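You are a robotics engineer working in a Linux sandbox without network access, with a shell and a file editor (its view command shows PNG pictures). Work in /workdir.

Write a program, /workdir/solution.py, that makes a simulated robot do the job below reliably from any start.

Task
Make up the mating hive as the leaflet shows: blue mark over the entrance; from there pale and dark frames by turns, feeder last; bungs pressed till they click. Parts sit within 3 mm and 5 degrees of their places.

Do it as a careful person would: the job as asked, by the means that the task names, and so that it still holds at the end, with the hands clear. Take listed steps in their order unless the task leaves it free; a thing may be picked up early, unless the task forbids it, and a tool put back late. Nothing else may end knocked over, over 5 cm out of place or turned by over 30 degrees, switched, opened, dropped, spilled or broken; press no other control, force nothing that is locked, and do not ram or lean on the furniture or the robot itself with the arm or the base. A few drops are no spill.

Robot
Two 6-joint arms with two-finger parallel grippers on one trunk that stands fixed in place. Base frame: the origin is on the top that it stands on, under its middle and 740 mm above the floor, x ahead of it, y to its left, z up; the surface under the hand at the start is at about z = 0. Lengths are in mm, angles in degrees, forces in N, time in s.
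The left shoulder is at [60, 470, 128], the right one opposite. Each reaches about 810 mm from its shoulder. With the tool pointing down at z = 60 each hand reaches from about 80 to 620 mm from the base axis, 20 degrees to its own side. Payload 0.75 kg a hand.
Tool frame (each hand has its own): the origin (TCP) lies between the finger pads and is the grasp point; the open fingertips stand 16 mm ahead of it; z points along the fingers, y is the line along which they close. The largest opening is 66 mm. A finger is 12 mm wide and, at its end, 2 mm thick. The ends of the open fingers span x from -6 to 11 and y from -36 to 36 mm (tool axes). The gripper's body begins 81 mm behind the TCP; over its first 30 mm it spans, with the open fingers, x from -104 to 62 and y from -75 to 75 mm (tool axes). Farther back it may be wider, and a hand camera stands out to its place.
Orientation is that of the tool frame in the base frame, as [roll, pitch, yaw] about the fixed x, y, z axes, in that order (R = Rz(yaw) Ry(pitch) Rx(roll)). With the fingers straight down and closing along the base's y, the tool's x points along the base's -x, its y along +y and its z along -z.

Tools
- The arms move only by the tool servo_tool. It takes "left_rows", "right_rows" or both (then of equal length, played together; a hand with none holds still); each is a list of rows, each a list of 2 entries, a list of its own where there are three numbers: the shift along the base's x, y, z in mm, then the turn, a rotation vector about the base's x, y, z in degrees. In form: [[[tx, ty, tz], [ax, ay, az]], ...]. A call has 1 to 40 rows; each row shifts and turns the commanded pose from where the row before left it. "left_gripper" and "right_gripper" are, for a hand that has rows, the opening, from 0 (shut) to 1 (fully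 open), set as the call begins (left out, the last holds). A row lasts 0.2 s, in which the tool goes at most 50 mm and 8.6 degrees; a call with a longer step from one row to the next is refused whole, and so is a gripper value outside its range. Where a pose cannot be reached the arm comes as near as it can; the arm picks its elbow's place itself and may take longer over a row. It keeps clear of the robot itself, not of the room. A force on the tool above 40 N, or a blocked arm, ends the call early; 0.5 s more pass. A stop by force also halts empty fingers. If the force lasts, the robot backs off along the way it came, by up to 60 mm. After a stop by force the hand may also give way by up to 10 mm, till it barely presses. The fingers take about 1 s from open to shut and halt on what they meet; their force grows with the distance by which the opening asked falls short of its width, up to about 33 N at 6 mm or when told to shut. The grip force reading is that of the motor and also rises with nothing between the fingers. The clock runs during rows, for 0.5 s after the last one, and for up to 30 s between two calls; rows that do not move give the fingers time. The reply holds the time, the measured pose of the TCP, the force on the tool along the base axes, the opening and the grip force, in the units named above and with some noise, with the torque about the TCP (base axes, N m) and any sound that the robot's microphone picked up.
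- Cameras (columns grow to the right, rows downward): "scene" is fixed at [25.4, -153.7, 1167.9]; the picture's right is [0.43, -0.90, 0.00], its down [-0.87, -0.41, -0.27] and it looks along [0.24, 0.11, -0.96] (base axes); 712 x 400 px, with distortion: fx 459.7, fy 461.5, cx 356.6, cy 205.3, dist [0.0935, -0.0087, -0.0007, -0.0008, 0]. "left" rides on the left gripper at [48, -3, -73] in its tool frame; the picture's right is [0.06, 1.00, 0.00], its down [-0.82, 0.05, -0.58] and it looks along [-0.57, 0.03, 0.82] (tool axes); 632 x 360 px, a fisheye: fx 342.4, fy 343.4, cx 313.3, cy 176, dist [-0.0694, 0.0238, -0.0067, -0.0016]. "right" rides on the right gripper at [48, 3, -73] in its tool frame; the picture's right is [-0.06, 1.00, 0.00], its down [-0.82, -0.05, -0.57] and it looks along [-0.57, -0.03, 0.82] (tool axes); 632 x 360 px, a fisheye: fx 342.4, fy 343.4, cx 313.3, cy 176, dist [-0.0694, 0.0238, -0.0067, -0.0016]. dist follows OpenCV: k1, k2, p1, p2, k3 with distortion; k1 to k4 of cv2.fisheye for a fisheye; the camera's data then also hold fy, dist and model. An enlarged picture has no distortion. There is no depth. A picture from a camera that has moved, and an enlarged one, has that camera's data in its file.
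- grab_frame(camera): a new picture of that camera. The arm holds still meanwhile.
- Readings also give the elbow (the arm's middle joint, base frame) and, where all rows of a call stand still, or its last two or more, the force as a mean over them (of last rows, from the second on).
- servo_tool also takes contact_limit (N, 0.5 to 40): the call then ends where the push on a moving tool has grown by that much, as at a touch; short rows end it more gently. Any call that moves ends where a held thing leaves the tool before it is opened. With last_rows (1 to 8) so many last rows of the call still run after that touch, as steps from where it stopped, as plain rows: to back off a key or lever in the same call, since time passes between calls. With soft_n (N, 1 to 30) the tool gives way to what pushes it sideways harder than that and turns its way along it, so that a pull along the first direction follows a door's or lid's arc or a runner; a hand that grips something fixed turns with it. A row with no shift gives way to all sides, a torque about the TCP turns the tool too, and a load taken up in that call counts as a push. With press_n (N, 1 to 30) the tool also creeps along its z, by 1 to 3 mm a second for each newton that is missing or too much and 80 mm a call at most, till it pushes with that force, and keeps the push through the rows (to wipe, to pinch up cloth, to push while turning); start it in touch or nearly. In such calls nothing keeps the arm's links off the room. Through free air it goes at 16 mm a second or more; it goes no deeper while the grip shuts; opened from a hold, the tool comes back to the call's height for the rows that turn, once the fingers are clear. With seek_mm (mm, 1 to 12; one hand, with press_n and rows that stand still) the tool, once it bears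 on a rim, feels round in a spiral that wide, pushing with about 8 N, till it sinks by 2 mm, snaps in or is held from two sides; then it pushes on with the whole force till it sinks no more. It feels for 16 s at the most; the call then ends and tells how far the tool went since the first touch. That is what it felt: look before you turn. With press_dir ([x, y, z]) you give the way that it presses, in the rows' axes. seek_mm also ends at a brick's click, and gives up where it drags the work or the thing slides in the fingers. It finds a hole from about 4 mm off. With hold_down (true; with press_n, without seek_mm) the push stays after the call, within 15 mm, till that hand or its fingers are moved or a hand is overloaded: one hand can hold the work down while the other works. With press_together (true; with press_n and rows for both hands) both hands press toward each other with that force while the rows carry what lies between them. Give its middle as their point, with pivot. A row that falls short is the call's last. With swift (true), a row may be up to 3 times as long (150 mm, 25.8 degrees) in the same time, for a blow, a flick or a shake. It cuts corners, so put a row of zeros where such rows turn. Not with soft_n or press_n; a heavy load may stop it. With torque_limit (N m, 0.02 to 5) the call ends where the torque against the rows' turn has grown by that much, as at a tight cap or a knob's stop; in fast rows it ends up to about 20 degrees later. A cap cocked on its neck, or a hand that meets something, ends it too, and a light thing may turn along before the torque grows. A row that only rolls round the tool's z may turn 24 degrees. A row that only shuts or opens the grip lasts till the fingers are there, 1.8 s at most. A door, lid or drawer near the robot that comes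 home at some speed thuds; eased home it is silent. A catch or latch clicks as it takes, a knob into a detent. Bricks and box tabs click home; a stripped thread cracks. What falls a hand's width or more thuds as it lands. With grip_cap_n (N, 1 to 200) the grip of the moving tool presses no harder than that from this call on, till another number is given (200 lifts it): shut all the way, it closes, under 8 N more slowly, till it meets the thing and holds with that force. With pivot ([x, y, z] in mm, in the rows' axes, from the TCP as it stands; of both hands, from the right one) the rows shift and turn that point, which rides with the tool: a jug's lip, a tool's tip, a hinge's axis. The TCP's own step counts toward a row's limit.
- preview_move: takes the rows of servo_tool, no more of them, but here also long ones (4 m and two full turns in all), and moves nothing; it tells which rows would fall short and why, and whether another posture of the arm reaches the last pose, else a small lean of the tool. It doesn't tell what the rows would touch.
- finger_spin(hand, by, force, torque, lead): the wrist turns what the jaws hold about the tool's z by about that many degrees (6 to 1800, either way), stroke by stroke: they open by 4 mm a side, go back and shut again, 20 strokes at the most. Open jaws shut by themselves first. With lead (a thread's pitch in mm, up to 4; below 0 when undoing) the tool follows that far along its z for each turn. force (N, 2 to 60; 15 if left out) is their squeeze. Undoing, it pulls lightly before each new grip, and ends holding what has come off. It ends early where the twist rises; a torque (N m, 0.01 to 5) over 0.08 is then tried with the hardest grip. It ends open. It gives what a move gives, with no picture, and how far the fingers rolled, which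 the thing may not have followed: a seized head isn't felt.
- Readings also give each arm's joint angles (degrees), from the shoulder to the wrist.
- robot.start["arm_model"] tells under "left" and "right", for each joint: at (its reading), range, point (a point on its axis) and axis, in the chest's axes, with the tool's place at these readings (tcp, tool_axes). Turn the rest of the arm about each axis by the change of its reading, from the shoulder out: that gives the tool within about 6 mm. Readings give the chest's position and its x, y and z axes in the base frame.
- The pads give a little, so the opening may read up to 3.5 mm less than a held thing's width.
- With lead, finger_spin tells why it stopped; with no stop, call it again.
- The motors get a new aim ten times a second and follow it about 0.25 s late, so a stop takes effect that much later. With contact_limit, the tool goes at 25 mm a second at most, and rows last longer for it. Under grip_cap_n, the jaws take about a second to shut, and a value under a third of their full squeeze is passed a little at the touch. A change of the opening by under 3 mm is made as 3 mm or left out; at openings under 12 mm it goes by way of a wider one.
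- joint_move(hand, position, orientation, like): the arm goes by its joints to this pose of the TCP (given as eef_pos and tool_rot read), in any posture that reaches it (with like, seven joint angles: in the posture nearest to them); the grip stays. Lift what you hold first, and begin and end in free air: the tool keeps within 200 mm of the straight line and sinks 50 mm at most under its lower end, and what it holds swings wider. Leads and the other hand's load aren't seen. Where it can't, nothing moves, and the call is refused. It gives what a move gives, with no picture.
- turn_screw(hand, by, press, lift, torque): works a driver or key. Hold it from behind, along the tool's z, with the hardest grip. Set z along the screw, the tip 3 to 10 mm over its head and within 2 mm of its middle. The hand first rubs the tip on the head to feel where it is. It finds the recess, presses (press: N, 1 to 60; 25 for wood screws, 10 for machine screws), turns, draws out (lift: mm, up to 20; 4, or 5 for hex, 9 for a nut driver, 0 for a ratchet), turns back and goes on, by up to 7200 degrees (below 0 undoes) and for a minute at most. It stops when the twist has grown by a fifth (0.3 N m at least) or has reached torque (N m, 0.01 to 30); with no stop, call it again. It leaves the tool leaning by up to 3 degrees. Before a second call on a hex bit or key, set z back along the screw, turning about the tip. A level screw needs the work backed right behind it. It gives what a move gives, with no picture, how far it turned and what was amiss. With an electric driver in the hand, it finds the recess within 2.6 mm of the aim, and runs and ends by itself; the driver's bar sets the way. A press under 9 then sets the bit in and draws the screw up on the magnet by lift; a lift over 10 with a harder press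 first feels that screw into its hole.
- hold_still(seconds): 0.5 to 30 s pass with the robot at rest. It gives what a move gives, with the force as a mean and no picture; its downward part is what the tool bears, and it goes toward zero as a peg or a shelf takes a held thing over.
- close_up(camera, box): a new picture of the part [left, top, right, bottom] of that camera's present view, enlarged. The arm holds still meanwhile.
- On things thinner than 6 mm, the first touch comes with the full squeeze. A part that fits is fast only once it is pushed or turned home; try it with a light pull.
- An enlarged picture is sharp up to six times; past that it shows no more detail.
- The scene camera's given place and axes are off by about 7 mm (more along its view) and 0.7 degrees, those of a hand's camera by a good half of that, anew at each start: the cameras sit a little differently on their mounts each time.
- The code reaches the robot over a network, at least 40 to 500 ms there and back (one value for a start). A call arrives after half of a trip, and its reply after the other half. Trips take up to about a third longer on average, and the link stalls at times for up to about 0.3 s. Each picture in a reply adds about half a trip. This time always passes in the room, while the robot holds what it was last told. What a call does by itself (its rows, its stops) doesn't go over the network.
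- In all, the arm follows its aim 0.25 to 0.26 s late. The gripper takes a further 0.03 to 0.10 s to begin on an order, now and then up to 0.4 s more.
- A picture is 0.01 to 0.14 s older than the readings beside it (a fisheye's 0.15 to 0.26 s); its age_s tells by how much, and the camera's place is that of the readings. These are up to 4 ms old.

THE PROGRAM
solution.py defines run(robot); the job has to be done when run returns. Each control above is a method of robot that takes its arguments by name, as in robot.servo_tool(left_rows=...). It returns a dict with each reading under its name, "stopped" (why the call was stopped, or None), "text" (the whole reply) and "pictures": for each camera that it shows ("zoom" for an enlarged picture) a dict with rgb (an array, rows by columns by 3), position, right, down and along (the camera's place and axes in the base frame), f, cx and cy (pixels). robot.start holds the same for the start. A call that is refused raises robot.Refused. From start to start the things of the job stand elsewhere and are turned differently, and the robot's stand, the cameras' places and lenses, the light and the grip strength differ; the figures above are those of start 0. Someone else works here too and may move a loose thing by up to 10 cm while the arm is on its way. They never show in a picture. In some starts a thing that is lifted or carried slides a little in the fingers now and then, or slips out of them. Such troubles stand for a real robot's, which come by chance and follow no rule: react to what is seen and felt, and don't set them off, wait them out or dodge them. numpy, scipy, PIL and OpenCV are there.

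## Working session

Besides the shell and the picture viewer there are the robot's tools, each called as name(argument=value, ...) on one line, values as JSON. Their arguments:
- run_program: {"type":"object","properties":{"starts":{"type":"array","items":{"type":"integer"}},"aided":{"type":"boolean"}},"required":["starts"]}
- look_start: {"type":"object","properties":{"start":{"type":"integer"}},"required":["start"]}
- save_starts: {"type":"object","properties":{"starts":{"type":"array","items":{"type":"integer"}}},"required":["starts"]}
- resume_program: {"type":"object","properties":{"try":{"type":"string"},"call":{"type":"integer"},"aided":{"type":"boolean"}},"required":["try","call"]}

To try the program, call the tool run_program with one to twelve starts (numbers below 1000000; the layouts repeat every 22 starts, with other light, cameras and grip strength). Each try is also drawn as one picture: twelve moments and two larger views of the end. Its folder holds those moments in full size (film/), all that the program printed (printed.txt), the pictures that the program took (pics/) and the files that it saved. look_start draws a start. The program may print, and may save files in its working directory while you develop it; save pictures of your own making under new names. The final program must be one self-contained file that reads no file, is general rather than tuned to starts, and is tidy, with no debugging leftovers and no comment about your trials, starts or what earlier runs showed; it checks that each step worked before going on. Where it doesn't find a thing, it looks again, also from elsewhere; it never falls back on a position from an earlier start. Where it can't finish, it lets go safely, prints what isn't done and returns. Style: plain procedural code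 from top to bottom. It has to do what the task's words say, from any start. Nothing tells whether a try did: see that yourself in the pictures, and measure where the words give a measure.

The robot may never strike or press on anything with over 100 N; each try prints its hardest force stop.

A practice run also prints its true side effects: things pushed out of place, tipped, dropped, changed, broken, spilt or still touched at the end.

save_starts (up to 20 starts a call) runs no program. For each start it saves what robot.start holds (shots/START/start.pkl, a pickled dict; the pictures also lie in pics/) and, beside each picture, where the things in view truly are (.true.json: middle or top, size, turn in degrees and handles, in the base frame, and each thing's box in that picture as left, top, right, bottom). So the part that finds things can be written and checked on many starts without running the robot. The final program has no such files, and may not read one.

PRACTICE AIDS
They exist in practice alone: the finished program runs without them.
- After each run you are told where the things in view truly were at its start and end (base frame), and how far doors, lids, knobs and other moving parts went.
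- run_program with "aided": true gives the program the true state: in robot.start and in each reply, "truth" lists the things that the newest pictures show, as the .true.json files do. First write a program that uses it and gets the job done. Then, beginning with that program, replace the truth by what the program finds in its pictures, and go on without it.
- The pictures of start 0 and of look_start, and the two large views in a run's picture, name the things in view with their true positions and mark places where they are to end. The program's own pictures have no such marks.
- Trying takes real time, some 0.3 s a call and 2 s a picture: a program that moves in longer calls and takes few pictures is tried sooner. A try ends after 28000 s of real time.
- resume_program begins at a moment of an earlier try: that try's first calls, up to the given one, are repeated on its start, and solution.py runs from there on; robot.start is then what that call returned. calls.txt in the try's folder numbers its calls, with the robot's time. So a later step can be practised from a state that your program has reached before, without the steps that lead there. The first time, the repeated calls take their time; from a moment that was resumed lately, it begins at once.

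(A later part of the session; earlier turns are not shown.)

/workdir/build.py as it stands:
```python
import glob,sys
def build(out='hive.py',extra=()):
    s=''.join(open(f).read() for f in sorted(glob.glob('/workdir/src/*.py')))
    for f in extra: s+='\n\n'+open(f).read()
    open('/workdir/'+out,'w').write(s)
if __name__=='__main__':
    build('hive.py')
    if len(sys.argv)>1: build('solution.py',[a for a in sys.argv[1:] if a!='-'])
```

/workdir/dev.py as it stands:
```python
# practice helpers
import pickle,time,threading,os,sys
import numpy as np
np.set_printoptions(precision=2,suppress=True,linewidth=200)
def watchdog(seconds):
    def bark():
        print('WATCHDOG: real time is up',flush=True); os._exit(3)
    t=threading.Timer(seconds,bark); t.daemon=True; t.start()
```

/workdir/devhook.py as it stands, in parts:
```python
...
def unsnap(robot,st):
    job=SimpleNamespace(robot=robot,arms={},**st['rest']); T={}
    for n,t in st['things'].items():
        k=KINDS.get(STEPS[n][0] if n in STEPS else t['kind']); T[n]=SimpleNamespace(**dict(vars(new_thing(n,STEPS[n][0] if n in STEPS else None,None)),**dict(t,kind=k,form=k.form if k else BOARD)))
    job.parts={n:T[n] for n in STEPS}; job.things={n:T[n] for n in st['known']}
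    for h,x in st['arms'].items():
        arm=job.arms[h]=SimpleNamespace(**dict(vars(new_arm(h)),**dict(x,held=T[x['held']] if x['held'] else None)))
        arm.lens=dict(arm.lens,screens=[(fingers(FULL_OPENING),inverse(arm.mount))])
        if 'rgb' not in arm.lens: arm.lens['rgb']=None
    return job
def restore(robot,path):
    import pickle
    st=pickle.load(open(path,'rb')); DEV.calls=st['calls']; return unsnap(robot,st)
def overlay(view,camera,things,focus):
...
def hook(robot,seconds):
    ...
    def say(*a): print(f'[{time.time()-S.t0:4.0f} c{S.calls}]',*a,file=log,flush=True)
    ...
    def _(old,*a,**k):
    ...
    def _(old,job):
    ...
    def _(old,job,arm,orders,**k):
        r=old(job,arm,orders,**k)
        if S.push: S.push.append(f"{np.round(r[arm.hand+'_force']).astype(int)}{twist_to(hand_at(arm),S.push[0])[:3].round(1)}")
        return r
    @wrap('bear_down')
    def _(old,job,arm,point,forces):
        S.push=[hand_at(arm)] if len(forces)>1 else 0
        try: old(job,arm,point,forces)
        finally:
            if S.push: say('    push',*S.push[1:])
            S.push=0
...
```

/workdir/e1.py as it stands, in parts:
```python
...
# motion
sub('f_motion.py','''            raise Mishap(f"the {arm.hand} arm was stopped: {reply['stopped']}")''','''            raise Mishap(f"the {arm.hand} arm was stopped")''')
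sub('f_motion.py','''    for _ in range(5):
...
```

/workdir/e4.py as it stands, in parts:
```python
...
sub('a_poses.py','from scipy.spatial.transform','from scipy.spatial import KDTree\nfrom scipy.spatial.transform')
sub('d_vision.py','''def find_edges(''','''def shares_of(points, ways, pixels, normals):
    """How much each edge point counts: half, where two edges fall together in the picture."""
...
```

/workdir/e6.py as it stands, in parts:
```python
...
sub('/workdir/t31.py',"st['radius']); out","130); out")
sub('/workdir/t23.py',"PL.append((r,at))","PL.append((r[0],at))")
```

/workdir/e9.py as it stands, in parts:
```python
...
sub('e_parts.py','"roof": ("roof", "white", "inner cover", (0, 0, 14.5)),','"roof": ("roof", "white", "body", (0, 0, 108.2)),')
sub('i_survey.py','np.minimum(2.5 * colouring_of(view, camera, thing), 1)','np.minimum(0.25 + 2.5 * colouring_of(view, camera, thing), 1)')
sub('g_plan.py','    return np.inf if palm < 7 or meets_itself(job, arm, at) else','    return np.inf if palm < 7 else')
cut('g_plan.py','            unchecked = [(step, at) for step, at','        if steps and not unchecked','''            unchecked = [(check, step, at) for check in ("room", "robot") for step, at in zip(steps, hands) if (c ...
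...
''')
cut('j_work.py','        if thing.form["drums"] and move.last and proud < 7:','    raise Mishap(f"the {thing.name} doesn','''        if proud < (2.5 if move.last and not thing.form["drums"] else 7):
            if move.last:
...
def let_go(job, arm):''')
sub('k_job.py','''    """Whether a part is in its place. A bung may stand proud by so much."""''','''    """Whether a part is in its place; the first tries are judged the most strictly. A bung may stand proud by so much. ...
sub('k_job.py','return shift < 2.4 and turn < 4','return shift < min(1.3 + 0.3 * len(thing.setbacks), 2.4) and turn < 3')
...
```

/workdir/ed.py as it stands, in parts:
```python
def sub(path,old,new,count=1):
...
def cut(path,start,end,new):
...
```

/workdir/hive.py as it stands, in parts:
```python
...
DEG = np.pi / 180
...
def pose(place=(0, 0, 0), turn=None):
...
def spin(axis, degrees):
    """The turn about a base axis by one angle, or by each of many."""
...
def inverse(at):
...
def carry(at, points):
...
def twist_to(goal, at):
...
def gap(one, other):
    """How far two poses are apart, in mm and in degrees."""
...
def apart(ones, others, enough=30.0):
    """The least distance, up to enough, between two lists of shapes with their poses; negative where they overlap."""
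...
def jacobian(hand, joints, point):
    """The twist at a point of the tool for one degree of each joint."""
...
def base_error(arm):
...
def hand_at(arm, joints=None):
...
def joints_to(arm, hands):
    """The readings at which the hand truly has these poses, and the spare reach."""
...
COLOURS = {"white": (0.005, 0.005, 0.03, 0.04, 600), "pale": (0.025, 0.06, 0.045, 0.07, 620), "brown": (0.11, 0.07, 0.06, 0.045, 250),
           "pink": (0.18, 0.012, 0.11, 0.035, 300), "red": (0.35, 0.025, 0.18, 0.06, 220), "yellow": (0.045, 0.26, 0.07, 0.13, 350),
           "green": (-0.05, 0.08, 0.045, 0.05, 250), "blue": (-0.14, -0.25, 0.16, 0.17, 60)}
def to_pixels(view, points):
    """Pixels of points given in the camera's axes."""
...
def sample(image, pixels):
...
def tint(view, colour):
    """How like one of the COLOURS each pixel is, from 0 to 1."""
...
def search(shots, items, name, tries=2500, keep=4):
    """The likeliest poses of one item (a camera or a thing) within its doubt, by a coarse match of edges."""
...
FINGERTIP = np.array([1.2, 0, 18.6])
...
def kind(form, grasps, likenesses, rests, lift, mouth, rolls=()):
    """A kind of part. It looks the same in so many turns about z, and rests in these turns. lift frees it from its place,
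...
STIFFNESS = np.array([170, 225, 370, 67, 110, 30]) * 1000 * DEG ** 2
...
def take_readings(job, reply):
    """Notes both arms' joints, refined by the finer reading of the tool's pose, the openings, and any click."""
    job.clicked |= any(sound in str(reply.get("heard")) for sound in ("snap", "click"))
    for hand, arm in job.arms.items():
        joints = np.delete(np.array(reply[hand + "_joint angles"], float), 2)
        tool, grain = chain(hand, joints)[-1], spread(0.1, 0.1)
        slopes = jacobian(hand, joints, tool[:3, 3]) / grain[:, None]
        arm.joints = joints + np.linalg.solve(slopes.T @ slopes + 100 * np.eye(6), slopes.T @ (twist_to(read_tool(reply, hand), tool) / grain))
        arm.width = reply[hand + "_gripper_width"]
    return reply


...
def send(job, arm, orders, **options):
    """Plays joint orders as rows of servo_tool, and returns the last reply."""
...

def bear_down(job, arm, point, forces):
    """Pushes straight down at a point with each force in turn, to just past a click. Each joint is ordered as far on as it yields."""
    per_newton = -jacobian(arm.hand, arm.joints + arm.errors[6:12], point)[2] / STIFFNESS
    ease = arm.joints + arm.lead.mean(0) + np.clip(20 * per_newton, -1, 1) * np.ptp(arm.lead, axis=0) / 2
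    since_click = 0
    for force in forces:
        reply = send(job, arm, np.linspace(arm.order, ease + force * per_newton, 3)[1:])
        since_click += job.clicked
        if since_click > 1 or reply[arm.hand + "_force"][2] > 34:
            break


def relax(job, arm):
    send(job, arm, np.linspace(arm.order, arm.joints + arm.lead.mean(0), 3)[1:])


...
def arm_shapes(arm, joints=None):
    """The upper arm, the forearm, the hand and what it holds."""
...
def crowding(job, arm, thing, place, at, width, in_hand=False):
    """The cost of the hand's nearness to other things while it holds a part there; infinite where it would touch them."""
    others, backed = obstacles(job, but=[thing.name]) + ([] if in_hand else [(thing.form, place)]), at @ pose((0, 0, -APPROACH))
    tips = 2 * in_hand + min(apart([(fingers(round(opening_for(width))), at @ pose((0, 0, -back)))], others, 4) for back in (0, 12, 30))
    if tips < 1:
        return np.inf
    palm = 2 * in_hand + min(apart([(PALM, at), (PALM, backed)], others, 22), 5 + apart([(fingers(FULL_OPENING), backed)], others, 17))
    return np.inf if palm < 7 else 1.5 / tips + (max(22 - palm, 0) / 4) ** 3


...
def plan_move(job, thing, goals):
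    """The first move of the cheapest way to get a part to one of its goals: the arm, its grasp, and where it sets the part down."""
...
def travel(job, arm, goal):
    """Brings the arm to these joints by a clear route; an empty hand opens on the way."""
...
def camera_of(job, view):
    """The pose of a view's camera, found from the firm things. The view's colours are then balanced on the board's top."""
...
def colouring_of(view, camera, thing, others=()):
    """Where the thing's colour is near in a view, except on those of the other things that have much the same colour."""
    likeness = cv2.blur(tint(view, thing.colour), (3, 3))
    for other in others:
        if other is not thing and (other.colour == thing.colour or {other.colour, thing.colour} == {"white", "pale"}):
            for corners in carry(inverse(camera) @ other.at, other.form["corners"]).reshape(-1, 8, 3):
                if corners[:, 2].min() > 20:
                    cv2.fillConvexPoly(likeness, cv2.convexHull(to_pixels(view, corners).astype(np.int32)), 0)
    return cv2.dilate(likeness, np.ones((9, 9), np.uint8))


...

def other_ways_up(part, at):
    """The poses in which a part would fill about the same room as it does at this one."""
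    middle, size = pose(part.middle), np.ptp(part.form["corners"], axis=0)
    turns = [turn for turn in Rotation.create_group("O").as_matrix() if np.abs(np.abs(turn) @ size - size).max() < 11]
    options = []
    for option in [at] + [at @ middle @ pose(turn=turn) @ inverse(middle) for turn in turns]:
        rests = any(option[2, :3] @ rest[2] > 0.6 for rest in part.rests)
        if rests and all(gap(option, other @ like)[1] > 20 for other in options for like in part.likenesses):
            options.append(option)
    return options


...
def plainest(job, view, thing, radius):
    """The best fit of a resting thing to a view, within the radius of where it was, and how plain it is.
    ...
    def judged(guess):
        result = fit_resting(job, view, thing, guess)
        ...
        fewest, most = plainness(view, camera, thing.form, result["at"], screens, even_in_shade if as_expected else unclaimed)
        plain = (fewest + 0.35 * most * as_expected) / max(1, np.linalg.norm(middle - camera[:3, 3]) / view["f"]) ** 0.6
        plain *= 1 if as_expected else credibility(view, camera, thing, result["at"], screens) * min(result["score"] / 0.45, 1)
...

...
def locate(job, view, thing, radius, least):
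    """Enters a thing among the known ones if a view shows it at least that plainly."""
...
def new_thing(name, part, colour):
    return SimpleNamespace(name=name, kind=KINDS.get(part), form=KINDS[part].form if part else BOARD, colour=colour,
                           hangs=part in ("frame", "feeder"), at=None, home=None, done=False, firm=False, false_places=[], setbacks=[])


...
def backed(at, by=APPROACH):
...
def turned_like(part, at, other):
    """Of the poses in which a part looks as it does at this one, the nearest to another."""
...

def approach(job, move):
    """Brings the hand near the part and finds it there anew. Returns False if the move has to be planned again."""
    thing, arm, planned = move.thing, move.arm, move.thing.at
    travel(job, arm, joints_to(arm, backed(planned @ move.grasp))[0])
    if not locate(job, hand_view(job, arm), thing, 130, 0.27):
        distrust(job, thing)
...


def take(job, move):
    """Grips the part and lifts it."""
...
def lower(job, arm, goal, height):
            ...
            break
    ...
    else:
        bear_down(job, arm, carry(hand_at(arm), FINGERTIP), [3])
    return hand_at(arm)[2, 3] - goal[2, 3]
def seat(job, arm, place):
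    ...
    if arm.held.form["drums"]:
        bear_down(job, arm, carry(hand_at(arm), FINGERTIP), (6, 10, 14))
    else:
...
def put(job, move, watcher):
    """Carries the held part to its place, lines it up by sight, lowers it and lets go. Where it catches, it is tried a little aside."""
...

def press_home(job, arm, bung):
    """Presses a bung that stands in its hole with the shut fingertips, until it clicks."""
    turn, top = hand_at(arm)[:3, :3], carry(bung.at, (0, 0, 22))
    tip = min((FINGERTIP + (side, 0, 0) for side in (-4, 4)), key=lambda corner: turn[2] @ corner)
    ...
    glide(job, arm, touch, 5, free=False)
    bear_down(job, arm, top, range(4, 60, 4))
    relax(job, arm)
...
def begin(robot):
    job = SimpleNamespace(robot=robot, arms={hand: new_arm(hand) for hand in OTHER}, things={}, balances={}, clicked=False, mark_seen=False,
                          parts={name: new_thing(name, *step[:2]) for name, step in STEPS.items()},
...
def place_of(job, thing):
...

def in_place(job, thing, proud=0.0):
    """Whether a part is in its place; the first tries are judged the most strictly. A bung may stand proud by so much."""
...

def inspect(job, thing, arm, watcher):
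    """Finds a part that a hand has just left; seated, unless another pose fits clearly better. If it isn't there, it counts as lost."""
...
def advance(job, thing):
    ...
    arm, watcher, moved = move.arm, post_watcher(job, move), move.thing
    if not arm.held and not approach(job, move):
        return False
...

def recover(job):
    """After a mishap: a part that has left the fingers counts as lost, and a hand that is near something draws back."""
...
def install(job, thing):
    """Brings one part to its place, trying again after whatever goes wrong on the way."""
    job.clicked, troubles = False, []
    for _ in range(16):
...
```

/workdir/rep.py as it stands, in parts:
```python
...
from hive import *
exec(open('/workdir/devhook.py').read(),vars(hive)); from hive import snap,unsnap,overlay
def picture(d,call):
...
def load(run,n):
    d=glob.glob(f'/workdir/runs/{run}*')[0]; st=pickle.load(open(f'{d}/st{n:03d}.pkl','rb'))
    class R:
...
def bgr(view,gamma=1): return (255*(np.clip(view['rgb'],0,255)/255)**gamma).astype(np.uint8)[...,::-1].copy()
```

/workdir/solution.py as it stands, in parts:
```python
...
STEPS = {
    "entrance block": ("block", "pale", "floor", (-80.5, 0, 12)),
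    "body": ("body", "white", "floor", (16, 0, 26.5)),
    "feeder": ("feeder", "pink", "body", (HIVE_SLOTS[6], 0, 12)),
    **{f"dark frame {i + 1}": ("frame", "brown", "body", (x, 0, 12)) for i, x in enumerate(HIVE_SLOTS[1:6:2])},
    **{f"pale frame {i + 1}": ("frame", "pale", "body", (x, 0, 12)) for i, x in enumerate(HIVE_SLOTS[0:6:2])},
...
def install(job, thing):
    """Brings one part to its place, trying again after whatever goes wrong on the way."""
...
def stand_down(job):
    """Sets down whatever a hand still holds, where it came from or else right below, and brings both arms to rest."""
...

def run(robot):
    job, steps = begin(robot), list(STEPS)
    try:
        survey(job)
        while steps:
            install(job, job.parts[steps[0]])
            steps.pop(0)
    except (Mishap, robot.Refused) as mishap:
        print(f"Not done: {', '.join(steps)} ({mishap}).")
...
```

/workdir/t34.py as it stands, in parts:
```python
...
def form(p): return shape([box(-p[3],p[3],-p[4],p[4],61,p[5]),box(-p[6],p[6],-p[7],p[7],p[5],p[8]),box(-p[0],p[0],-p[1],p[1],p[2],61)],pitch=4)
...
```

View /workdir/v/a.png

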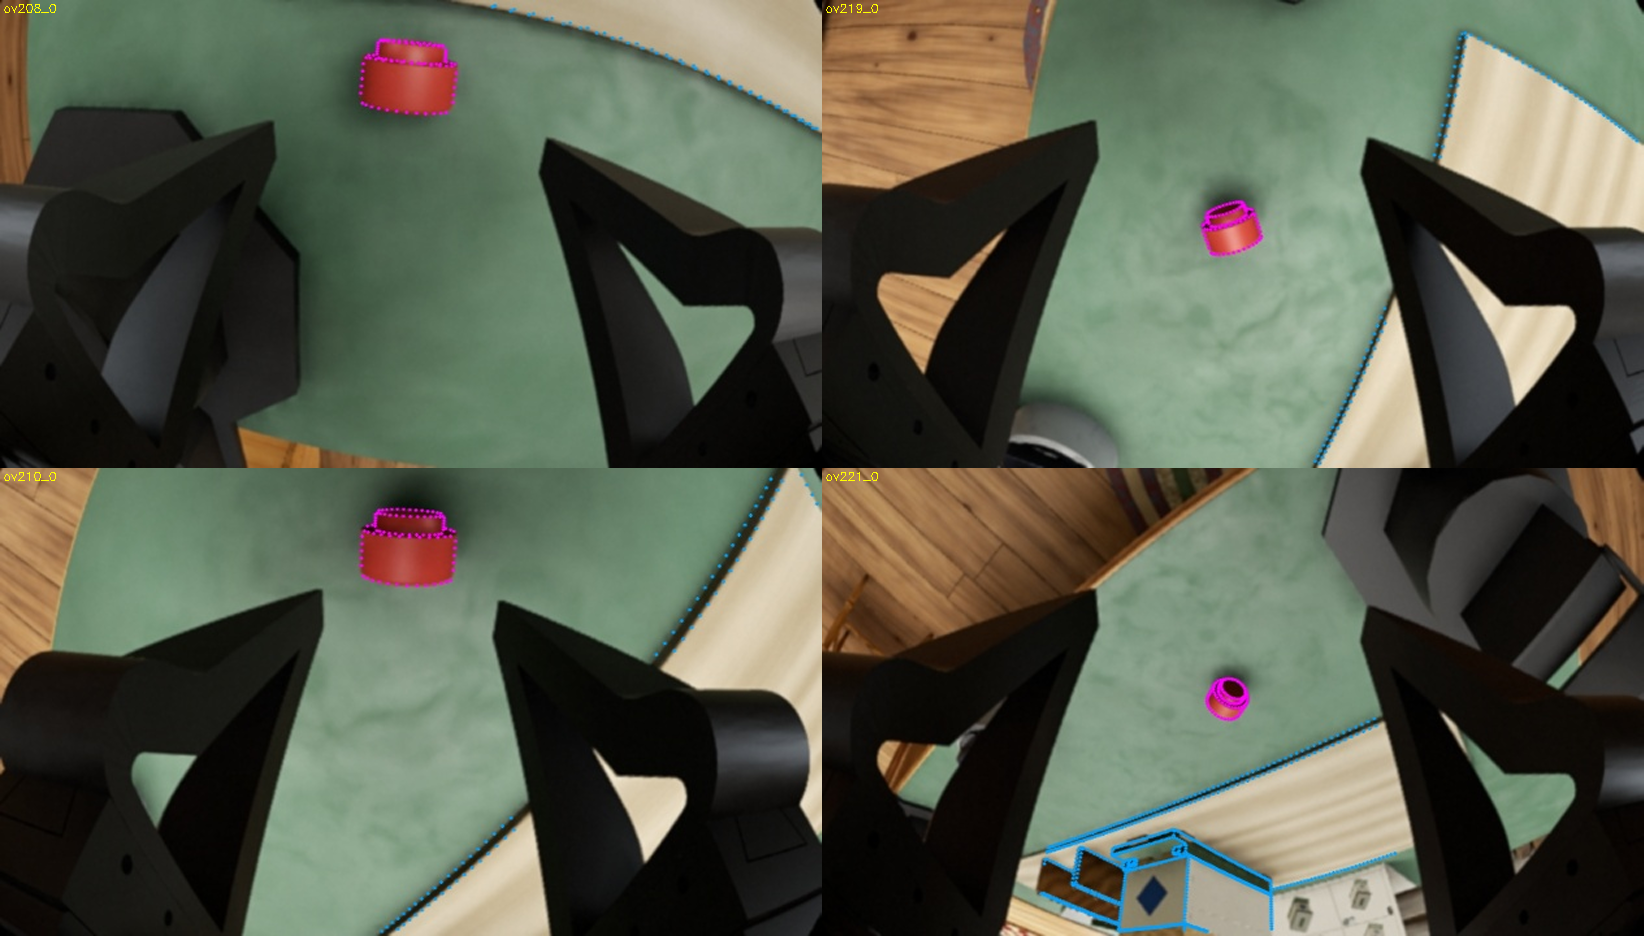

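```bash
cd /workdir && cat t40.py; cat t23.py; cat > t45.py <<'EOF'
from rep import *
import sys
np.set_printoptions(suppress=True,precision=2)
out=[]
for run,n,p in [('028_start27',8,(179,322,14)),('028_start27',8,(368,-230,92)),('028_start27',7,(236,417,11)),('025',7,(116,256,10)),('025',8,(74,307,10)),('028_start27',171,(178,320,16)),('028_start27',197,(178,320,16))]:
    job,views,thing,st=load(run,n); v=views[0]; cam=camera_of(job,v)
    c=to_pixels(v,carry(inverse(cam),p)).astype(int); r=40
    im=np.pad(bgr(v),((r,r),(r,r),(0,0)))[c[1]:c[1]+2*r,c[0]:c[0]+2*r]; t=np.pad(tint(v,thing.colour),r)[c[1]:c[1]+2*r,c[0]:c[0]+2*r]
    rgb=np.median((v['rgb']*v['balance'])[c[1]-3:c[1]+4,c[0]-3:c[0]+4].reshape(-1,3),0); print(run,n,thing.name,rgb,(rgb[0]-rgb[1])/rgb.sum(),(rgb[1]-rgb[2])/rgb.sum(),v['balance'])
    out.append(cv2.resize(np.r_[im,np.dstack([t*255]*3).astype(np.uint8)],None,fx=2.7,fy=2.7,interpolation=cv2.INTER_NEAREST))
cv2.imwrite('v/a.png',np.concatenate(out,1))
EOF
timeout 100 python3 t45.py
```

```text
from rep import *
import sys
out=[]
for a in sys.argv[1:]:
    run,n=a.split(':'); job,views,thing,st=load(run,int(n)); v=views[0]; cam=camera_of(job,v); thing.false_places=[]
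    b=plainest(job,v,thing,130); col=colouring_of(v,cam,thing)
    print(a,thing.name,round(b['plain'],2),v['balance'].round(2),plainness(v,cam,thing.form,b['at'],known(job,but=[thing.name]),col).round(2),plainness(v,cam,thing.form,b['at'],known(job,but=[thing.name]),np.ones_like(col)).round(2))
    p,sh=in_sight(v,cam,carry(b['at'],[(0,-35,70),(0,35,70),(0,0,85.5)]),[]); print((sample(v['rgb'],p)*v['balance']).round())
    out.append(np.hstack([overlay(v,cam,{thing.name:(thing.form,b['at'],True)},thing.name),cv2.cvtColor((col*255).astype(np.uint8),cv2.COLOR_GRAY2BGR)]))
cv2.imwrite('v/a.png',np.vstack(out))
import pickle,dev,devworld,sys,time,glob
from hive import *
import hive
NAME={'entrance block':'block','inner cover':'cover','yellow bung':'small bung','red bung':'big bung'}
oldp=hive.plainness; PL=[]
def pl(view,camera,form,at,*a):
    r=oldp(view,camera,form,at,*a); PL.append((r[0],at)); return r
hive.plainness=pl
for a in sys.argv[1:]:
    s=int(a.strip('s')); W=devworld.world(s%22)
    job=SimpleNamespace(arms={h:new_arm(h) for h in OTHER},things={},parts={n:new_thing(n,*v[:2]) for n,v in STEPS.items()},mark_seen=False,balances={})
    for arm in job.arms.values(): arm.joints=REST_JOINTS-(40,0,0,0,0,0)
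    if a[0]=='s':
        st=pickle.load(open(f'shots/{s}/start.pkl','rb')); job.clicked=False; take_readings(job,st); v=dict(make_view(st['pictures']['scene']),arm=None)
    else: v=dict(make_view(stitched(pickle.load(open(sorted(glob.glob(f'runs/*_start{s}/tiles.pkl'))[0],'rb')))),arm=None)
    job.scene_camera=v['given']; screen_arms(job,v,v['given'])
    t=time.time(); ok=find_board(job,v); print(a,'board',ok,round(time.time()-t),ok and (job.things['floor'].at[:3,3]-W['floor'].at[:3,3]).round(1),ok and round(yaw_of(job.things['floor'].at),1),end='')
    if not ok: print(); continue
    M=W['floor'].at@inverse(job.things['floor'].at); read_rack(job,v); print('  rack',''.join(n[0] for n in sorted(list(job.things)[2:],key=lambda n:job.things[n].at[0,3])))
    for n in ('inner cover','roof','body','entrance block','red bung','yellow bung'):
        PL.clear(); t=time.time(); th=job.parts[n]; ok=locate(job,v,th,np.inf,.3); w=W[NAME.get(n,n)]
        d=lambda at:carry(M@at,th.kind.middle)-carry(w.at,th.kind.middle)
        print(f'   {n:15s}',ok,round(time.time()-t),'true %.2f false %.2f'%tuple(max([0]+[r for r,at in PL if (np.linalg.norm(d(at))<12)==k]) for k in(True,False)),ok and d(th.at).round(),ok and (round(np.degrees(np.arccos(min(1,th.at[:3,2]@w.at[:3,2])))) if 'bung' in n else round(min(gap(M@th.at@l,w.at)[1] for l in th.kind.likenesses))),job.mark_seen if n=='body' else '')
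028_start27 8 red bung [255.02 152.64 145.45] 0.18510456 0.012986618 [1.08 1.03 1.04]
028_start27 8 red bung [113.93  27.92  21.01] 0.52809155 0.042433295 [1.08 1.03 1.04]
028_start27 7 yellow bung [274.14 248.22 124.24] 0.040092394 0.19174387 [1.08 1.03 1.04]
025 7 yellow bung [237.89 203.4  118.44] 0.061607588 0.15179326 [1.08 1.03 1.01]
025 8 red bung [239.26 155.33 145.98] 0.15526031 0.017296234 [1.08 1.03 1.01]
028_start27 171 red bung [170.9   78.52  65.49] 0.29335803 0.041392326 [1.1  1.1  1.09]
028_start27 197 red bung [182.71  87.06  71.83] 0.28001112 0.044590488 [1.04 1.04 1.03]
```

View /workdir/v/a.png

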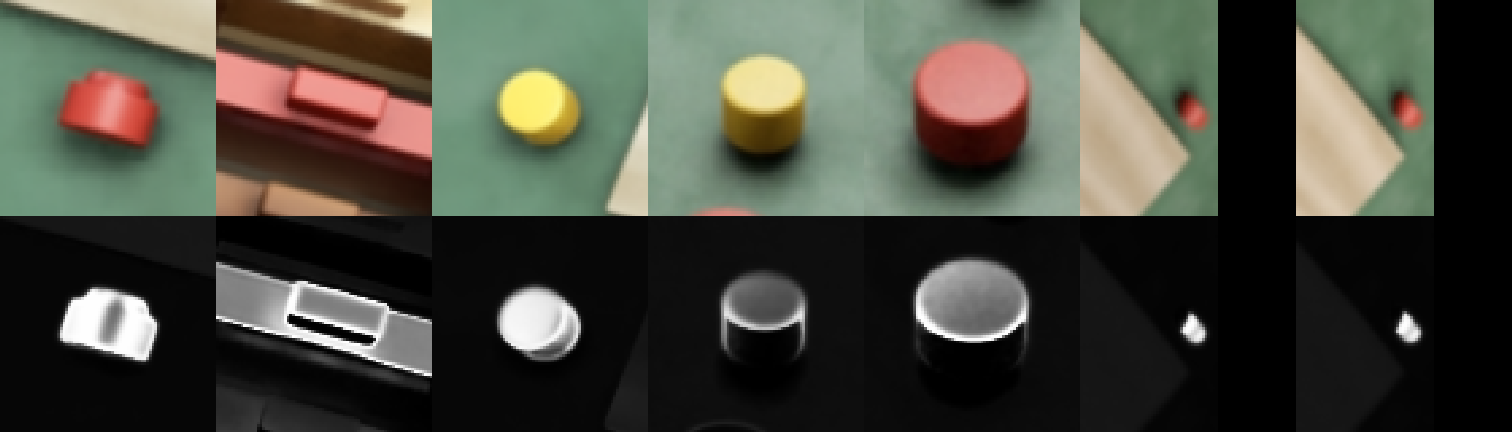

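```bash
cd /workdir && cat > e10.py <<'EOF'
from ed import *
# colours
sub('d_vision.py','"red": (0.35, 0.025, 0.18, 0.06, 220), "yellow": (0.045, 0.26, 0.07, 0.13, 350)','"red": (0.42, 0.025, 0.29, 0.06, 130), "yellow": (0.065, 0.3, 0.085, 0.17, 260)')
sub('i_survey.py','{other.colour, thing.colour} == {"white", "pale"})','{other.colour, thing.colour} in ({"white", "pale"}, {"red", "pink"}))')
sub('i_survey.py','def other_ways_up(part, at):','''def standing_out(view, camera, bung, at, colouring):
    """How much more of a bung's colour there is on it than around it."""
    middle, circle = carry(inverse(camera) @ at, bung.kind.middle), bung.form["high"][0] * spin("z", np.arange(0, 360, 20))[:, 0]
    on, around = (sample(colouring, to_pixels(view, middle + share * circle)).mean() for share in (0.4, 2.2))
    return max(on - around, 0)


def other_ways_up(part, at):''')
sub('i_survey.py','''        plain = (fewest + 0.35 * most * as_expected) / max(''','''        vivid = standing_out(view, camera, thing, result["at"], unclaimed) if thing.form["drums"] else 0
        plain = (fewest + 0.35 * most * as_expected + 0.25 * vivid) / max(''')
sub('i_survey.py','false_places=[], setbacks=[])','false_places=[], setbacks=[], tries=0)')
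# planner
sub('g_plan.py','''    return np.inf if palm < 7 else''','''    forearm = apart([arm_shapes(arm, joints_to(arm, hand)[0])[1] for hand in (at, backed)], others, 15)
    return np.inf if palm < 7 or forearm < 14 else''')
# pressing
sub('f_motion.py','job.clicked |= any(','job.clicks += any(')
cut('f_motion.py','def bear_down(','def relax(','''def bear_down(job, arm, forces, point=FINGERTIP, drag=(0, 0)):
    """Pushes straight down with each force in turn, to just past a click. Each joint is ordered as far on as it yields.

    The point of the hand that pushes is kept over one spot, which lies by drag beside the one where it begins."""
    start, clicks, since_click = carry(hand_at(arm), point), job.clicks, 0
    slopes = jacobian(arm.hand, arm.joints + arm.errors[6:12], carry(inverse(base_error(arm)), start))
    per_newton, per_mm, aside = -slopes[2] / STIFFNESS, np.linalg.pinv(slopes)[:, :2], np.zeros(2)
    ease = arm.joints + arm.lead.mean(0) + np.clip(20 * per_newton, -1, 1) * np.ptp(arm.lead, axis=0) / 2
    for force in forces:
        reply = send(job, arm, np.linspace(arm.order, ease + force * per_newton + per_mm @ aside, 3)[1:])
        since_click += job.clicks > clicks
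        if since_click > 1 or reply[arm.hand + "_force"][2] > 36.5:
            break
        aside = np.clip(aside + 0.7 * ((start - carry(hand_at(arm), point))[:2] + drag), -7, 7)


''')
sub('j_work.py','bear_down(job, arm, carry(hand_at(arm), FINGERTIP), [3])','bear_down(job, arm, [3])')
sub('j_work.py','bear_down(job, arm, carry(hand_at(arm), FINGERTIP), (6, 10, 14))','bear_down(job, arm, (6, 10, 14))')
cut('j_work.py','def press_home(job, arm, bung):','    turn, top =','''def press_home(job, arm, bung, place):
    """Presses a bung that stands in its hole with the shut fingertips, which also draw it upright, until it clicks."""
''')
sub('j_work.py','    bear_down(job, arm, top, range(4, 60, 4))','    bear_down(job, arm, (4, 6, 8, 10, *range(12, 50, 3)), tip, (carry(place, (0, 0, 22)) - top)[:2])')
cut('j_work.py','def approach(job, move):','    if not locate(job, hand_view','''def approach(job, move):
    """Brings the hand near the part and finds it there anew. Returns False if the move has to be planned again."""
    thing, arm, planned = move.thing, move.arm, move.thing.at
    travel(job, arm, joints_to(arm, backed(planned @ move.grasp))[0])
''')
sub('k_job.py','clicked=False, mark_seen','clicks=0, mark_seen')
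cut('k_job.py','def in_place(','def inspect(','''def stands_proud(job, thing):
    """How far a bung stands above its seat; infinitely far for anything but a bung in its hole."""
    (x, y, z), upright = (inverse(place_of(job, thing)) @ thing.at)[:3, 3], thing.at[2, 2] > np.cos(20 * DEG)
    return z if thing.form["drums"] and np.hypot(x, y) < 3 and -3 < z < 8 and upright else np.inf


def in_place(job, thing):
    """Whether a part is in its place; the first tries are judged the most strictly. A bung has to have clicked, or to sit flush for all presses."""
    leeway, middle = min(1.3 + 0.3 * thing.tries, 2.4), pose(thing.kind.middle)
    if thing.form["drums"]:
        return stands_proud(job, thing) < (leeway - 0.5 if job.clicks else 0.6) and (job.clicks or thing.tries > 3)
    shift, turn = gap(thing.at @ middle, turned_like(thing.kind, place_of(job, thing), thing.at) @ middle)
    return shift < leeway and turn < 3


''')
cut('k_job.py','    if not arm.held and not approach(job, move):','def recover(','''    if not arm.held and moved is thing and stands_proud(job, thing) < np.inf:
        travel(job, arm, joints_to(arm, backed(move.hand))[0])
        if not inspect(job, thing, arm, watcher) or stands_proud(job, thing) == np.inf:
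            return False
        press_home(job, arm, thing, place_of(job, thing))
    else:
        moved.setbacks.append(move.hold)
        if not arm.held:
            if not approach(job, move):
                moved.setbacks.pop()
                return False
            job.clicks = 0
            take(job, move)
        put(job, move, watcher)
    thing.tries += moved is thing and move.last
    return inspect(job, moved, arm, watcher) and moved is thing and in_place(job, thing)


''')
sub('k_job.py','job.clicked, troubles = False, []','job.clicks, troubles = 0, []')
sub('/workdir/devhook.py','''    def _(old,job,arm,point,forces):
        S.push=[hand_at(arm)] if len(forces)>1 else 0
        try: old(job,arm,point,forces)''','''    def _(old,job,arm,forces,point=FINGERTIP,drag=(0,0)):
        S.push=[hand_at(arm)] if len(forces)>1 else 0; S.point=point
        try: old(job,arm,forces,point,drag)''')
sub('/workdir/devhook.py',"say('    push',*S.push[1:])","say('    push',np.round(drag,1),*S.push[1:])")
sub('/workdir/devhook.py','''S.push.append(f"{np.round(r[arm.hand+'_force']).astype(int)}{twist_to(hand_at(arm),S.push[0])[:3].round(1)}")''','''S.push.append(f"{r[arm.hand+'_force'][2]:.0f}N:"+','.join(f'{x:.1f}' for x in carry(hand_at(arm),S.point)-carry(S.push[0],S.point)))''')
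sub('/workdir/devhook.py',"job=SimpleNamespace(robot=robot,arms={},**st['rest'])","job=SimpleNamespace(robot=robot,arms={},**{'clicks':0,**st['rest']})")
sub('/workdir/devhook.py',"DEV.calls=st['calls']; return","DEV.calls=st.get('calls',0); return")
sub('/workdir/t23.py','job.clicked=False','job.clicks=0')
EOF
PYTHONPATH=/workdir python3 e10.py && python3 build.py devhook.py x7.py && python3 undef.py hive.py | grep -v "unused local"; grep -n "clicked" src/* devworld.py t16.py; timeout 100 python3 t45.py >/dev/null; cat > t46.py <<'EOF'
from rep import *
import sys,re
np.set_printoptions(suppress=True,precision=2)
for run in sys.argv[1:]:
    for l in open(glob.glob(f'runs/{run}*')[0]+'/log.txt'):
        m=re.search(r'locate(\d+) (\w) (\w+ bung) inf (\w+) plain (\S+) (\S+) mid(\[.*?\])',l)
        if m and int(m[1])<175:
            job,views,thing,st=load(run,int(m[1])); b=plainest(job,views[0],thing,np.inf)
            print(run,m[1],m[2],m[3],m[5],m[7],'->',round(b['plain'],2),'at' in b and carry(b['at'],thing.kind.middle).round(),'at' in b and b['at'][2,:3])
EOF
timeout 500 python3 t46.py 028_start27 025
```

```text
unused globals ['run']
src/k_job.py:50:    """Whether a part is in its place; the first tries are judged the most strictly. A bung has to have clicked, or to sit flush for all presses."""
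028_start27 7 s yellow bung 0.69 [236.6 417.3  11. ] -> 0.89 [237. 417.  11.] [0. 0. 1.]
028_start27 8 s red bung 0.26 [ 367.8 -230.5   97.5] -> 0.42 [179. 323.  13.] [-0.95 -0.32  0.  ]
028_start27 20 s red bung 0.26 [ 367.5 -230.5   97.4] -> 0.39 [179. 323.  13.] [-0.97 -0.23  0.  ]
028_start27 22 l red bung 0.01 [434.8 622.1  14.8] -> 0.03 [435. 622.  15.] [-0.99 -0.01  0.11]
028_start27 24 l red bung 0.01 [457.2 564.4   9.5] -> 0.06 [441. 588.  14.] [-0.95 -0.12  0.29]
028_start27 26 l red bung 0.09 [ 373.7 -220.8   97.2] -> 0.15 [ 371. -258.   98.] [-0.23 -0.38 -0.9 ]
028_start27 28 l red bung 0.12 [ 371.6 -226.6   94.8] -> 0.12 [ 372. -229.   94.] [-0.21 -0.26  0.94]
028_start27 30 r red bung 0.01 [ 456.4 -233.9   93.2] -> 0.02 [ 456. -234.   93.] [-0. -0.  1.]
028_start27 32 r red bung 0.12 [175.4 322.7  14.9] -> 0.2 [175. 323.  15.] [-0. -0. -1.]
028_start27 34 r red bung 0.17 [ 367.5 -233.4   97.5] -> 0.07 [ 378. -225.   96.] [-1.   0.1  0. ]
028_start27 36 r red bung 0.20 [ 372.1 -232.2  100.3] -> 0.23 [177. 318.  19.] [-0.  0. -1.]
028_start27 38 s red bung 0.25 [ 371.7 -233.8   98.6] -> 0.4 [179. 323.  13.] [-0.97 -0.23 -0.  ]
028_start27 40 s red bung 0.24 [ 371.7 -230.4   98.9] -> 0.41 [179. 323.  13.] [-0.97 -0.23 -0.  ]
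028_start27 42 l red bung 0.00 [453.3 608.5  11.7] -> 0.03 [536. 563.  11.] [0.   0.09 1.  ]
028_start27 44 l red bung 0.00 [ 349.9 -172.6   89.3] -> 0.04 [442. 565.  15.] [-0.99 -0.08 -0.1 ]
028_start27 46 l red bung 0.16 [ 370.5 -255.2   99.4] -> 0.17 [ 372. -258.   98.] [-0.3  -0.34 -0.89]
028_start27 48 l red bung 0.12 [ 371.5 -227.2   94.7] -> 0.12 [ 370. -260.   97.] [-0.16 -0.43 -0.89]
028_start27 50 r red bung 0.01 [ 458.6 -234.1   95.2] -> 0.04 [ 459. -234.   95.] [0. 0. 1.]
028_start27 52 r red bung 0.10 [174.4 324.4  10.1] -> 0.17 [176. 335.   8.] [-0. -0. -1.]
028_start27 54 r red bung 0.14 [ 368.9 -234.4   96.8] -> 0.08 [ 378. -225.   97.] [-0.99 -0.02  0.12]
028_start27 56 r red bung 0.22 [ 361.2 -234.7   92.1] -> 0.13 [173. 318.  18.] [-0.77  0.26  0.58]
028_start27 58 s red bung 0.23 [ 371.9 -230.4   98.9] -> 0.41 [179. 323.  13.] [-0.97 -0.23  0.  ]
028_start27 60 s red bung 0.26 [ 367.5 -230.4   97.4] -> 0.39 [179. 323.  13.] [-0.97 -0.23  0.  ]
028_start27 153 s red bung 0.22 [179.6 322.4  12.6] -> 0.4 [180. 322.  13.] [-0.97 -0.23 -0.  ]
028_start27 155 r red bung 0.03 [ 366.1 -228.7   97.4] -> 0.05 [ 366. -229.   97.] [-0.97 -0.14 -0.2 ]
028_start27 157 r red bung 0.04 [ 359.9 -227.6  100. ] -> 0.06 [ 360. -228.  100.] [-0.74 -0.18  0.65]
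028_start27 159 r red bung 0.02 [ 368.3 -225.6   96.7] -> 0.03 [ 368. -226.   97.] [-0.94 -0.04  0.35]
028_start27 161 l red bung 0.01 [475.5 577.4  10.8] -> 0.03 [491. 565.  11.] [ 0. -0.  1.]
028_start27 163 l red bung 0.02 [451.8 565.5  12.9] -> 0.07 [452. 565.  13.] [-0.81  0.08  0.58]
028_start27 165 l red bung 0.05 [ 372.1 -229.2   97.6] -> 0.07 [ 372. -229.   98.] [-1.  -0.1  0. ]
028_start27 167 l red bung 0.06 [ 367.8 -231.8   98.2] -> 0.08 [ 368. -232.   98.] [-0.97 -0.05  0.25]
028_start27 169 r red bung 0.00 [ 368.1 -230.4   97.4] -> 0.01 [ 516. -418.   69.] [-1.  -0.1  0. ]
028_start27 171 r red bung 0.18 [177.3 319.5  17. ] -> 0.25 [177. 319.  17.] [-0.25  0.09 -0.96]
028_start27 173 r red bung 0.00 [ 357.1 -225.4   96.2] -> 0.01 [506. 609.  11.] [ 0. -0.  1.]
025 7 s yellow bung 0.17 [117.3 253.6   7. ] -> 0.4 [117. 254.   7.] [-0. -0.  1.]
025 8 s red bung 0.32 [ 74.7 307.4  10.2] -> 0.55 [ 75. 307.  10.] [-0.  0.  1.]
025 22 s yellow bung 0.18 [115.2 255.2   9.8] -> 0.41 [117. 253.   7.] [-0. -0.  1.]
025 26 l yellow bung 0.07 [461.9 558.2  11.9] -> 0.09 [462. 558.  12.] [-1.   0.1  0. ]
025 30 l yellow bung 0.03 [303.8   4.5  47.5] -> 0.08 [310.   1.  48.] [-0.97  0.23  0.  ]
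025 34 l yellow bung 0.05 [462.3   1.   47.8] -> 0.13 [465.   1.  49.] [ 0. -0. -1.]
025 37 l yellow bung 0.01 [292.3 -90.5  32.9] -> 0.06 [299.  -7.  34.] [-0.81  0.08  0.58]
025 40 r yellow bung 0.04 [ 457.8 -116.4   45.9] -> 0.08 [ 458. -116.   46.] [ 0. -0.  1.]
025 43 r yellow bung 0.05 [317.1 425.7  36.3] -> 0.09 [300. -13.  35.] [-1.   0.1  0. ]
025 46 r yellow bung 0.45 [114.3 259.5  10.1] -> 0.53 [114. 259.  10.] [0.01 0.16 0.99]
```

```bash
cd /workdir && (time timeout 500 python3 t16.py 5 18 1 2>&1 | grep -E "start|bung|Mishap|Error|none" | cut -c1-200); cat > t47.py <<'EOF'
from rep import *
import time
np.set_printoptions(suppress=True,precision=1)
for n in (206,211):
    job,views,thing,st=load('028_start27',n); t=time.time()
    m=plan_move(job,thing,st['goals']); print(n,m and (m.arm.hand,m.place[:3,3],m.place[2,:3],np.degrees(np.arccos(-(thing.at@m.grasp)[2,2])),np.degrees(np.arccos(-m.hand[2,2])),m.last),time.time()-t)
EOF
timeout 200 python3 t47.py
```

```text
start 5
   small bung left w 24 tip [-0. -2. 12.] lean 30@-152 roll 0 camtop -> lean 30@-90 roll 0 camtop spare 50.0 palm 40 40  0.2
   big bung left w 32 tip [ 4. -0. 17.] lean 7@-179 roll 0 camtop -> lean 10@120 roll 0 camtop spare 122.0 palm 25 30 ([480.0, 341.0, 24.0], [-0.0, 1.0, 0.0], -123) 3.9
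   big bung left w 32 tip [-3.  0. 13.] lean 50@-60 roll 0 camunder -> lean 40@-60 roll 0 camtop spare 5.0 palm 22 29  0.2
start 18
   small bung left w 24 tip [ 2.  0. 12.] lean 25@-174 roll 0 camtop -> lean 20@-60 roll 0 camunder spare 25.0 palm 40 37  0.1
   big bung left w 32 tip [ 2.  0. 12.] lean 30@114 roll 0 camtop -> lean 30@-30 roll 0 camtop spare 4.0 palm 32 23  0.3
start 1
   small bung left w 24 tip [ 2.  1. 14.] lean 40@170 roll 0 camtop -> lean 50@0 roll 0 camunder spare 127.0 palm 22 19 ([244.0, 150.0, 20.0], [1.0, 0.0, 0.0], 0) 2.1
   small bung left w 24 tip [ 3.  0. 13.] lean 40@180 roll 0 camtop -> lean 50@-90 roll 0 camunder spare 86.0 palm 31 18  0.1
   big bung left w 32 tip [ 2. -1. 12.] lean 30@22 roll 0 camunder -> lean 30@-60 roll 0 camunder spare 10.0 palm 40 20  0.5
206 ('left', array([259.8, 182. ,  24.3]), array([1., 0., 0.]), np.float64(11.466209740882984), np.float64(10.000000000000012), np.False_) 4.101687431335449
211 ('left', array([448.7, -56.2, 136.4]), array([-0.,  0.,  1.]), np.float64(47.1858647369062), np.float64(44.911905846499884), True) 0.15489816665649414
real	0m10.677s
user	0m10.628s
sys	0m0.041s
```

```bash
cd /workdir && cat > mkres.py <<'EOF'
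# python3 mkres.py RUN STATE CALL "first part" ["last part"] : builds a solution.py that resumes there
import sys,glob,subprocess
run,n,call,first=sys.argv[1:5]; last=sys.argv[5] if len(sys.argv)>5 else 'roof'
d=glob.glob(f'/workdir/runs/{run}*')[0]; f=f'{d}/st{int(n):03d}.pkl' if n.isdigit() else f'{d}/ck_{n}.pkl'
open('/workdir/x9.py','w').write(f'''def run(robot):
    S=hook(robot,1200)
    job=restore(robot,{f!r}); S.calls={call}; steps=list(STEPS)
    try:
        for name in steps[steps.index({first!r}):steps.index({last!r})+1]: install(job,job.parts[name])
    except Mishap as e: print('Not done',e)
    stand_down(job); print('; '.join(S.notes)[:600])
''')
subprocess.run(['python3','build.py','devhook.py','x9.py'],cwd='/workdir')
EOF
python3 mkres.py 028_start27 136 512 "yellow bung"; tail -8 solution.py; sed -n 510,514p runs/028_start27/calls.txt
```

```text
def run(robot):
    S=hook(robot,1200)
    job=restore(robot,'/workdir/runs/028_start27/st136.pkl'); S.calls=512; steps=list(STEPS)
    try:
        for name in steps[steps.index('yellow bung'):steps.index('roof')+1]: install(job,job.parts[name])
    except Mishap as e: print('Not done',e)
    stand_down(job); print('; '.join(S.notes)[:600])
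510 854.0 s servo_tool
511 854.1 s grab_frame
512 854.4 s close_up
513 861.0 s servo_tool
514 864.7 s servo_tool
```

resume_program(try="runs/028_start27", call=512)

```text
start 27: the program ran to its end; ended at 1140 s after 150 calls; force stops 0; side effects: none; picture: runs/029_start27/film.png
truly, at the start (base frame, mm): entrance block middle [235.0, 180.0, 16.0], turned 118.0 degrees; hive body middle [405.0, 125.0, 59.0], turned -90.0 degrees; pale wax frame middle [417.0, -225.0, 56.0], turned -90.0 degrees; dark comb frame middle [249.0, -225.0, 56.0], turned -90.0 degrees; pale wax frame middle [291.0, -225.0, 56.0], turned -90.0 degrees; dark comb frame middle [333.0, -225.0, 56.0], turned -90.0 degrees; pale wax frame middle [501.0, -225.0, 56.0], turned -90.0 degrees; dark comb frame middle [459.0, -225.0, 56.0], turned -90.0 degrees; frame feeder middle [375.0, -225.0, 56.0], turned -90.0 degrees; hive inner cover middle [446.0, 335.0, 27.0], turned 159.0 degrees; hive roof middle [503.0, -419.0, 32.0], turned -66.0 degrees; feed bung middle [187.0, 329.0, 16.0], turned 91.0 degrees; queen cell bung middle [245.0, 425.0, 11.0], turned -152.0 degrees; hive floor middle [374.0, -50.0, 28.0], turned -90.0 degrees; hive work board middle [375.0, -50.0, 40.0], turned -90.0 degrees; hive leaflet middle [675.0, -14.0, 133.0], turned -88.0 degrees
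truly, at the end (base frame, mm): entrance block middle [293.0, -48.0, 28.0], turned 90.0 degrees; hive body middle [391.0, -49.0, 86.0], turned -90.0 degrees; hive inner cover middle [391.0, -50.0, 147.0], turned -90.0 degrees; hive roof middle [390.0, -51.0, 167.0], turned -90.0 degrees; feed bung middle [453.0, -50.0, 147.0], turned -122.0 degrees
red bung x4
```

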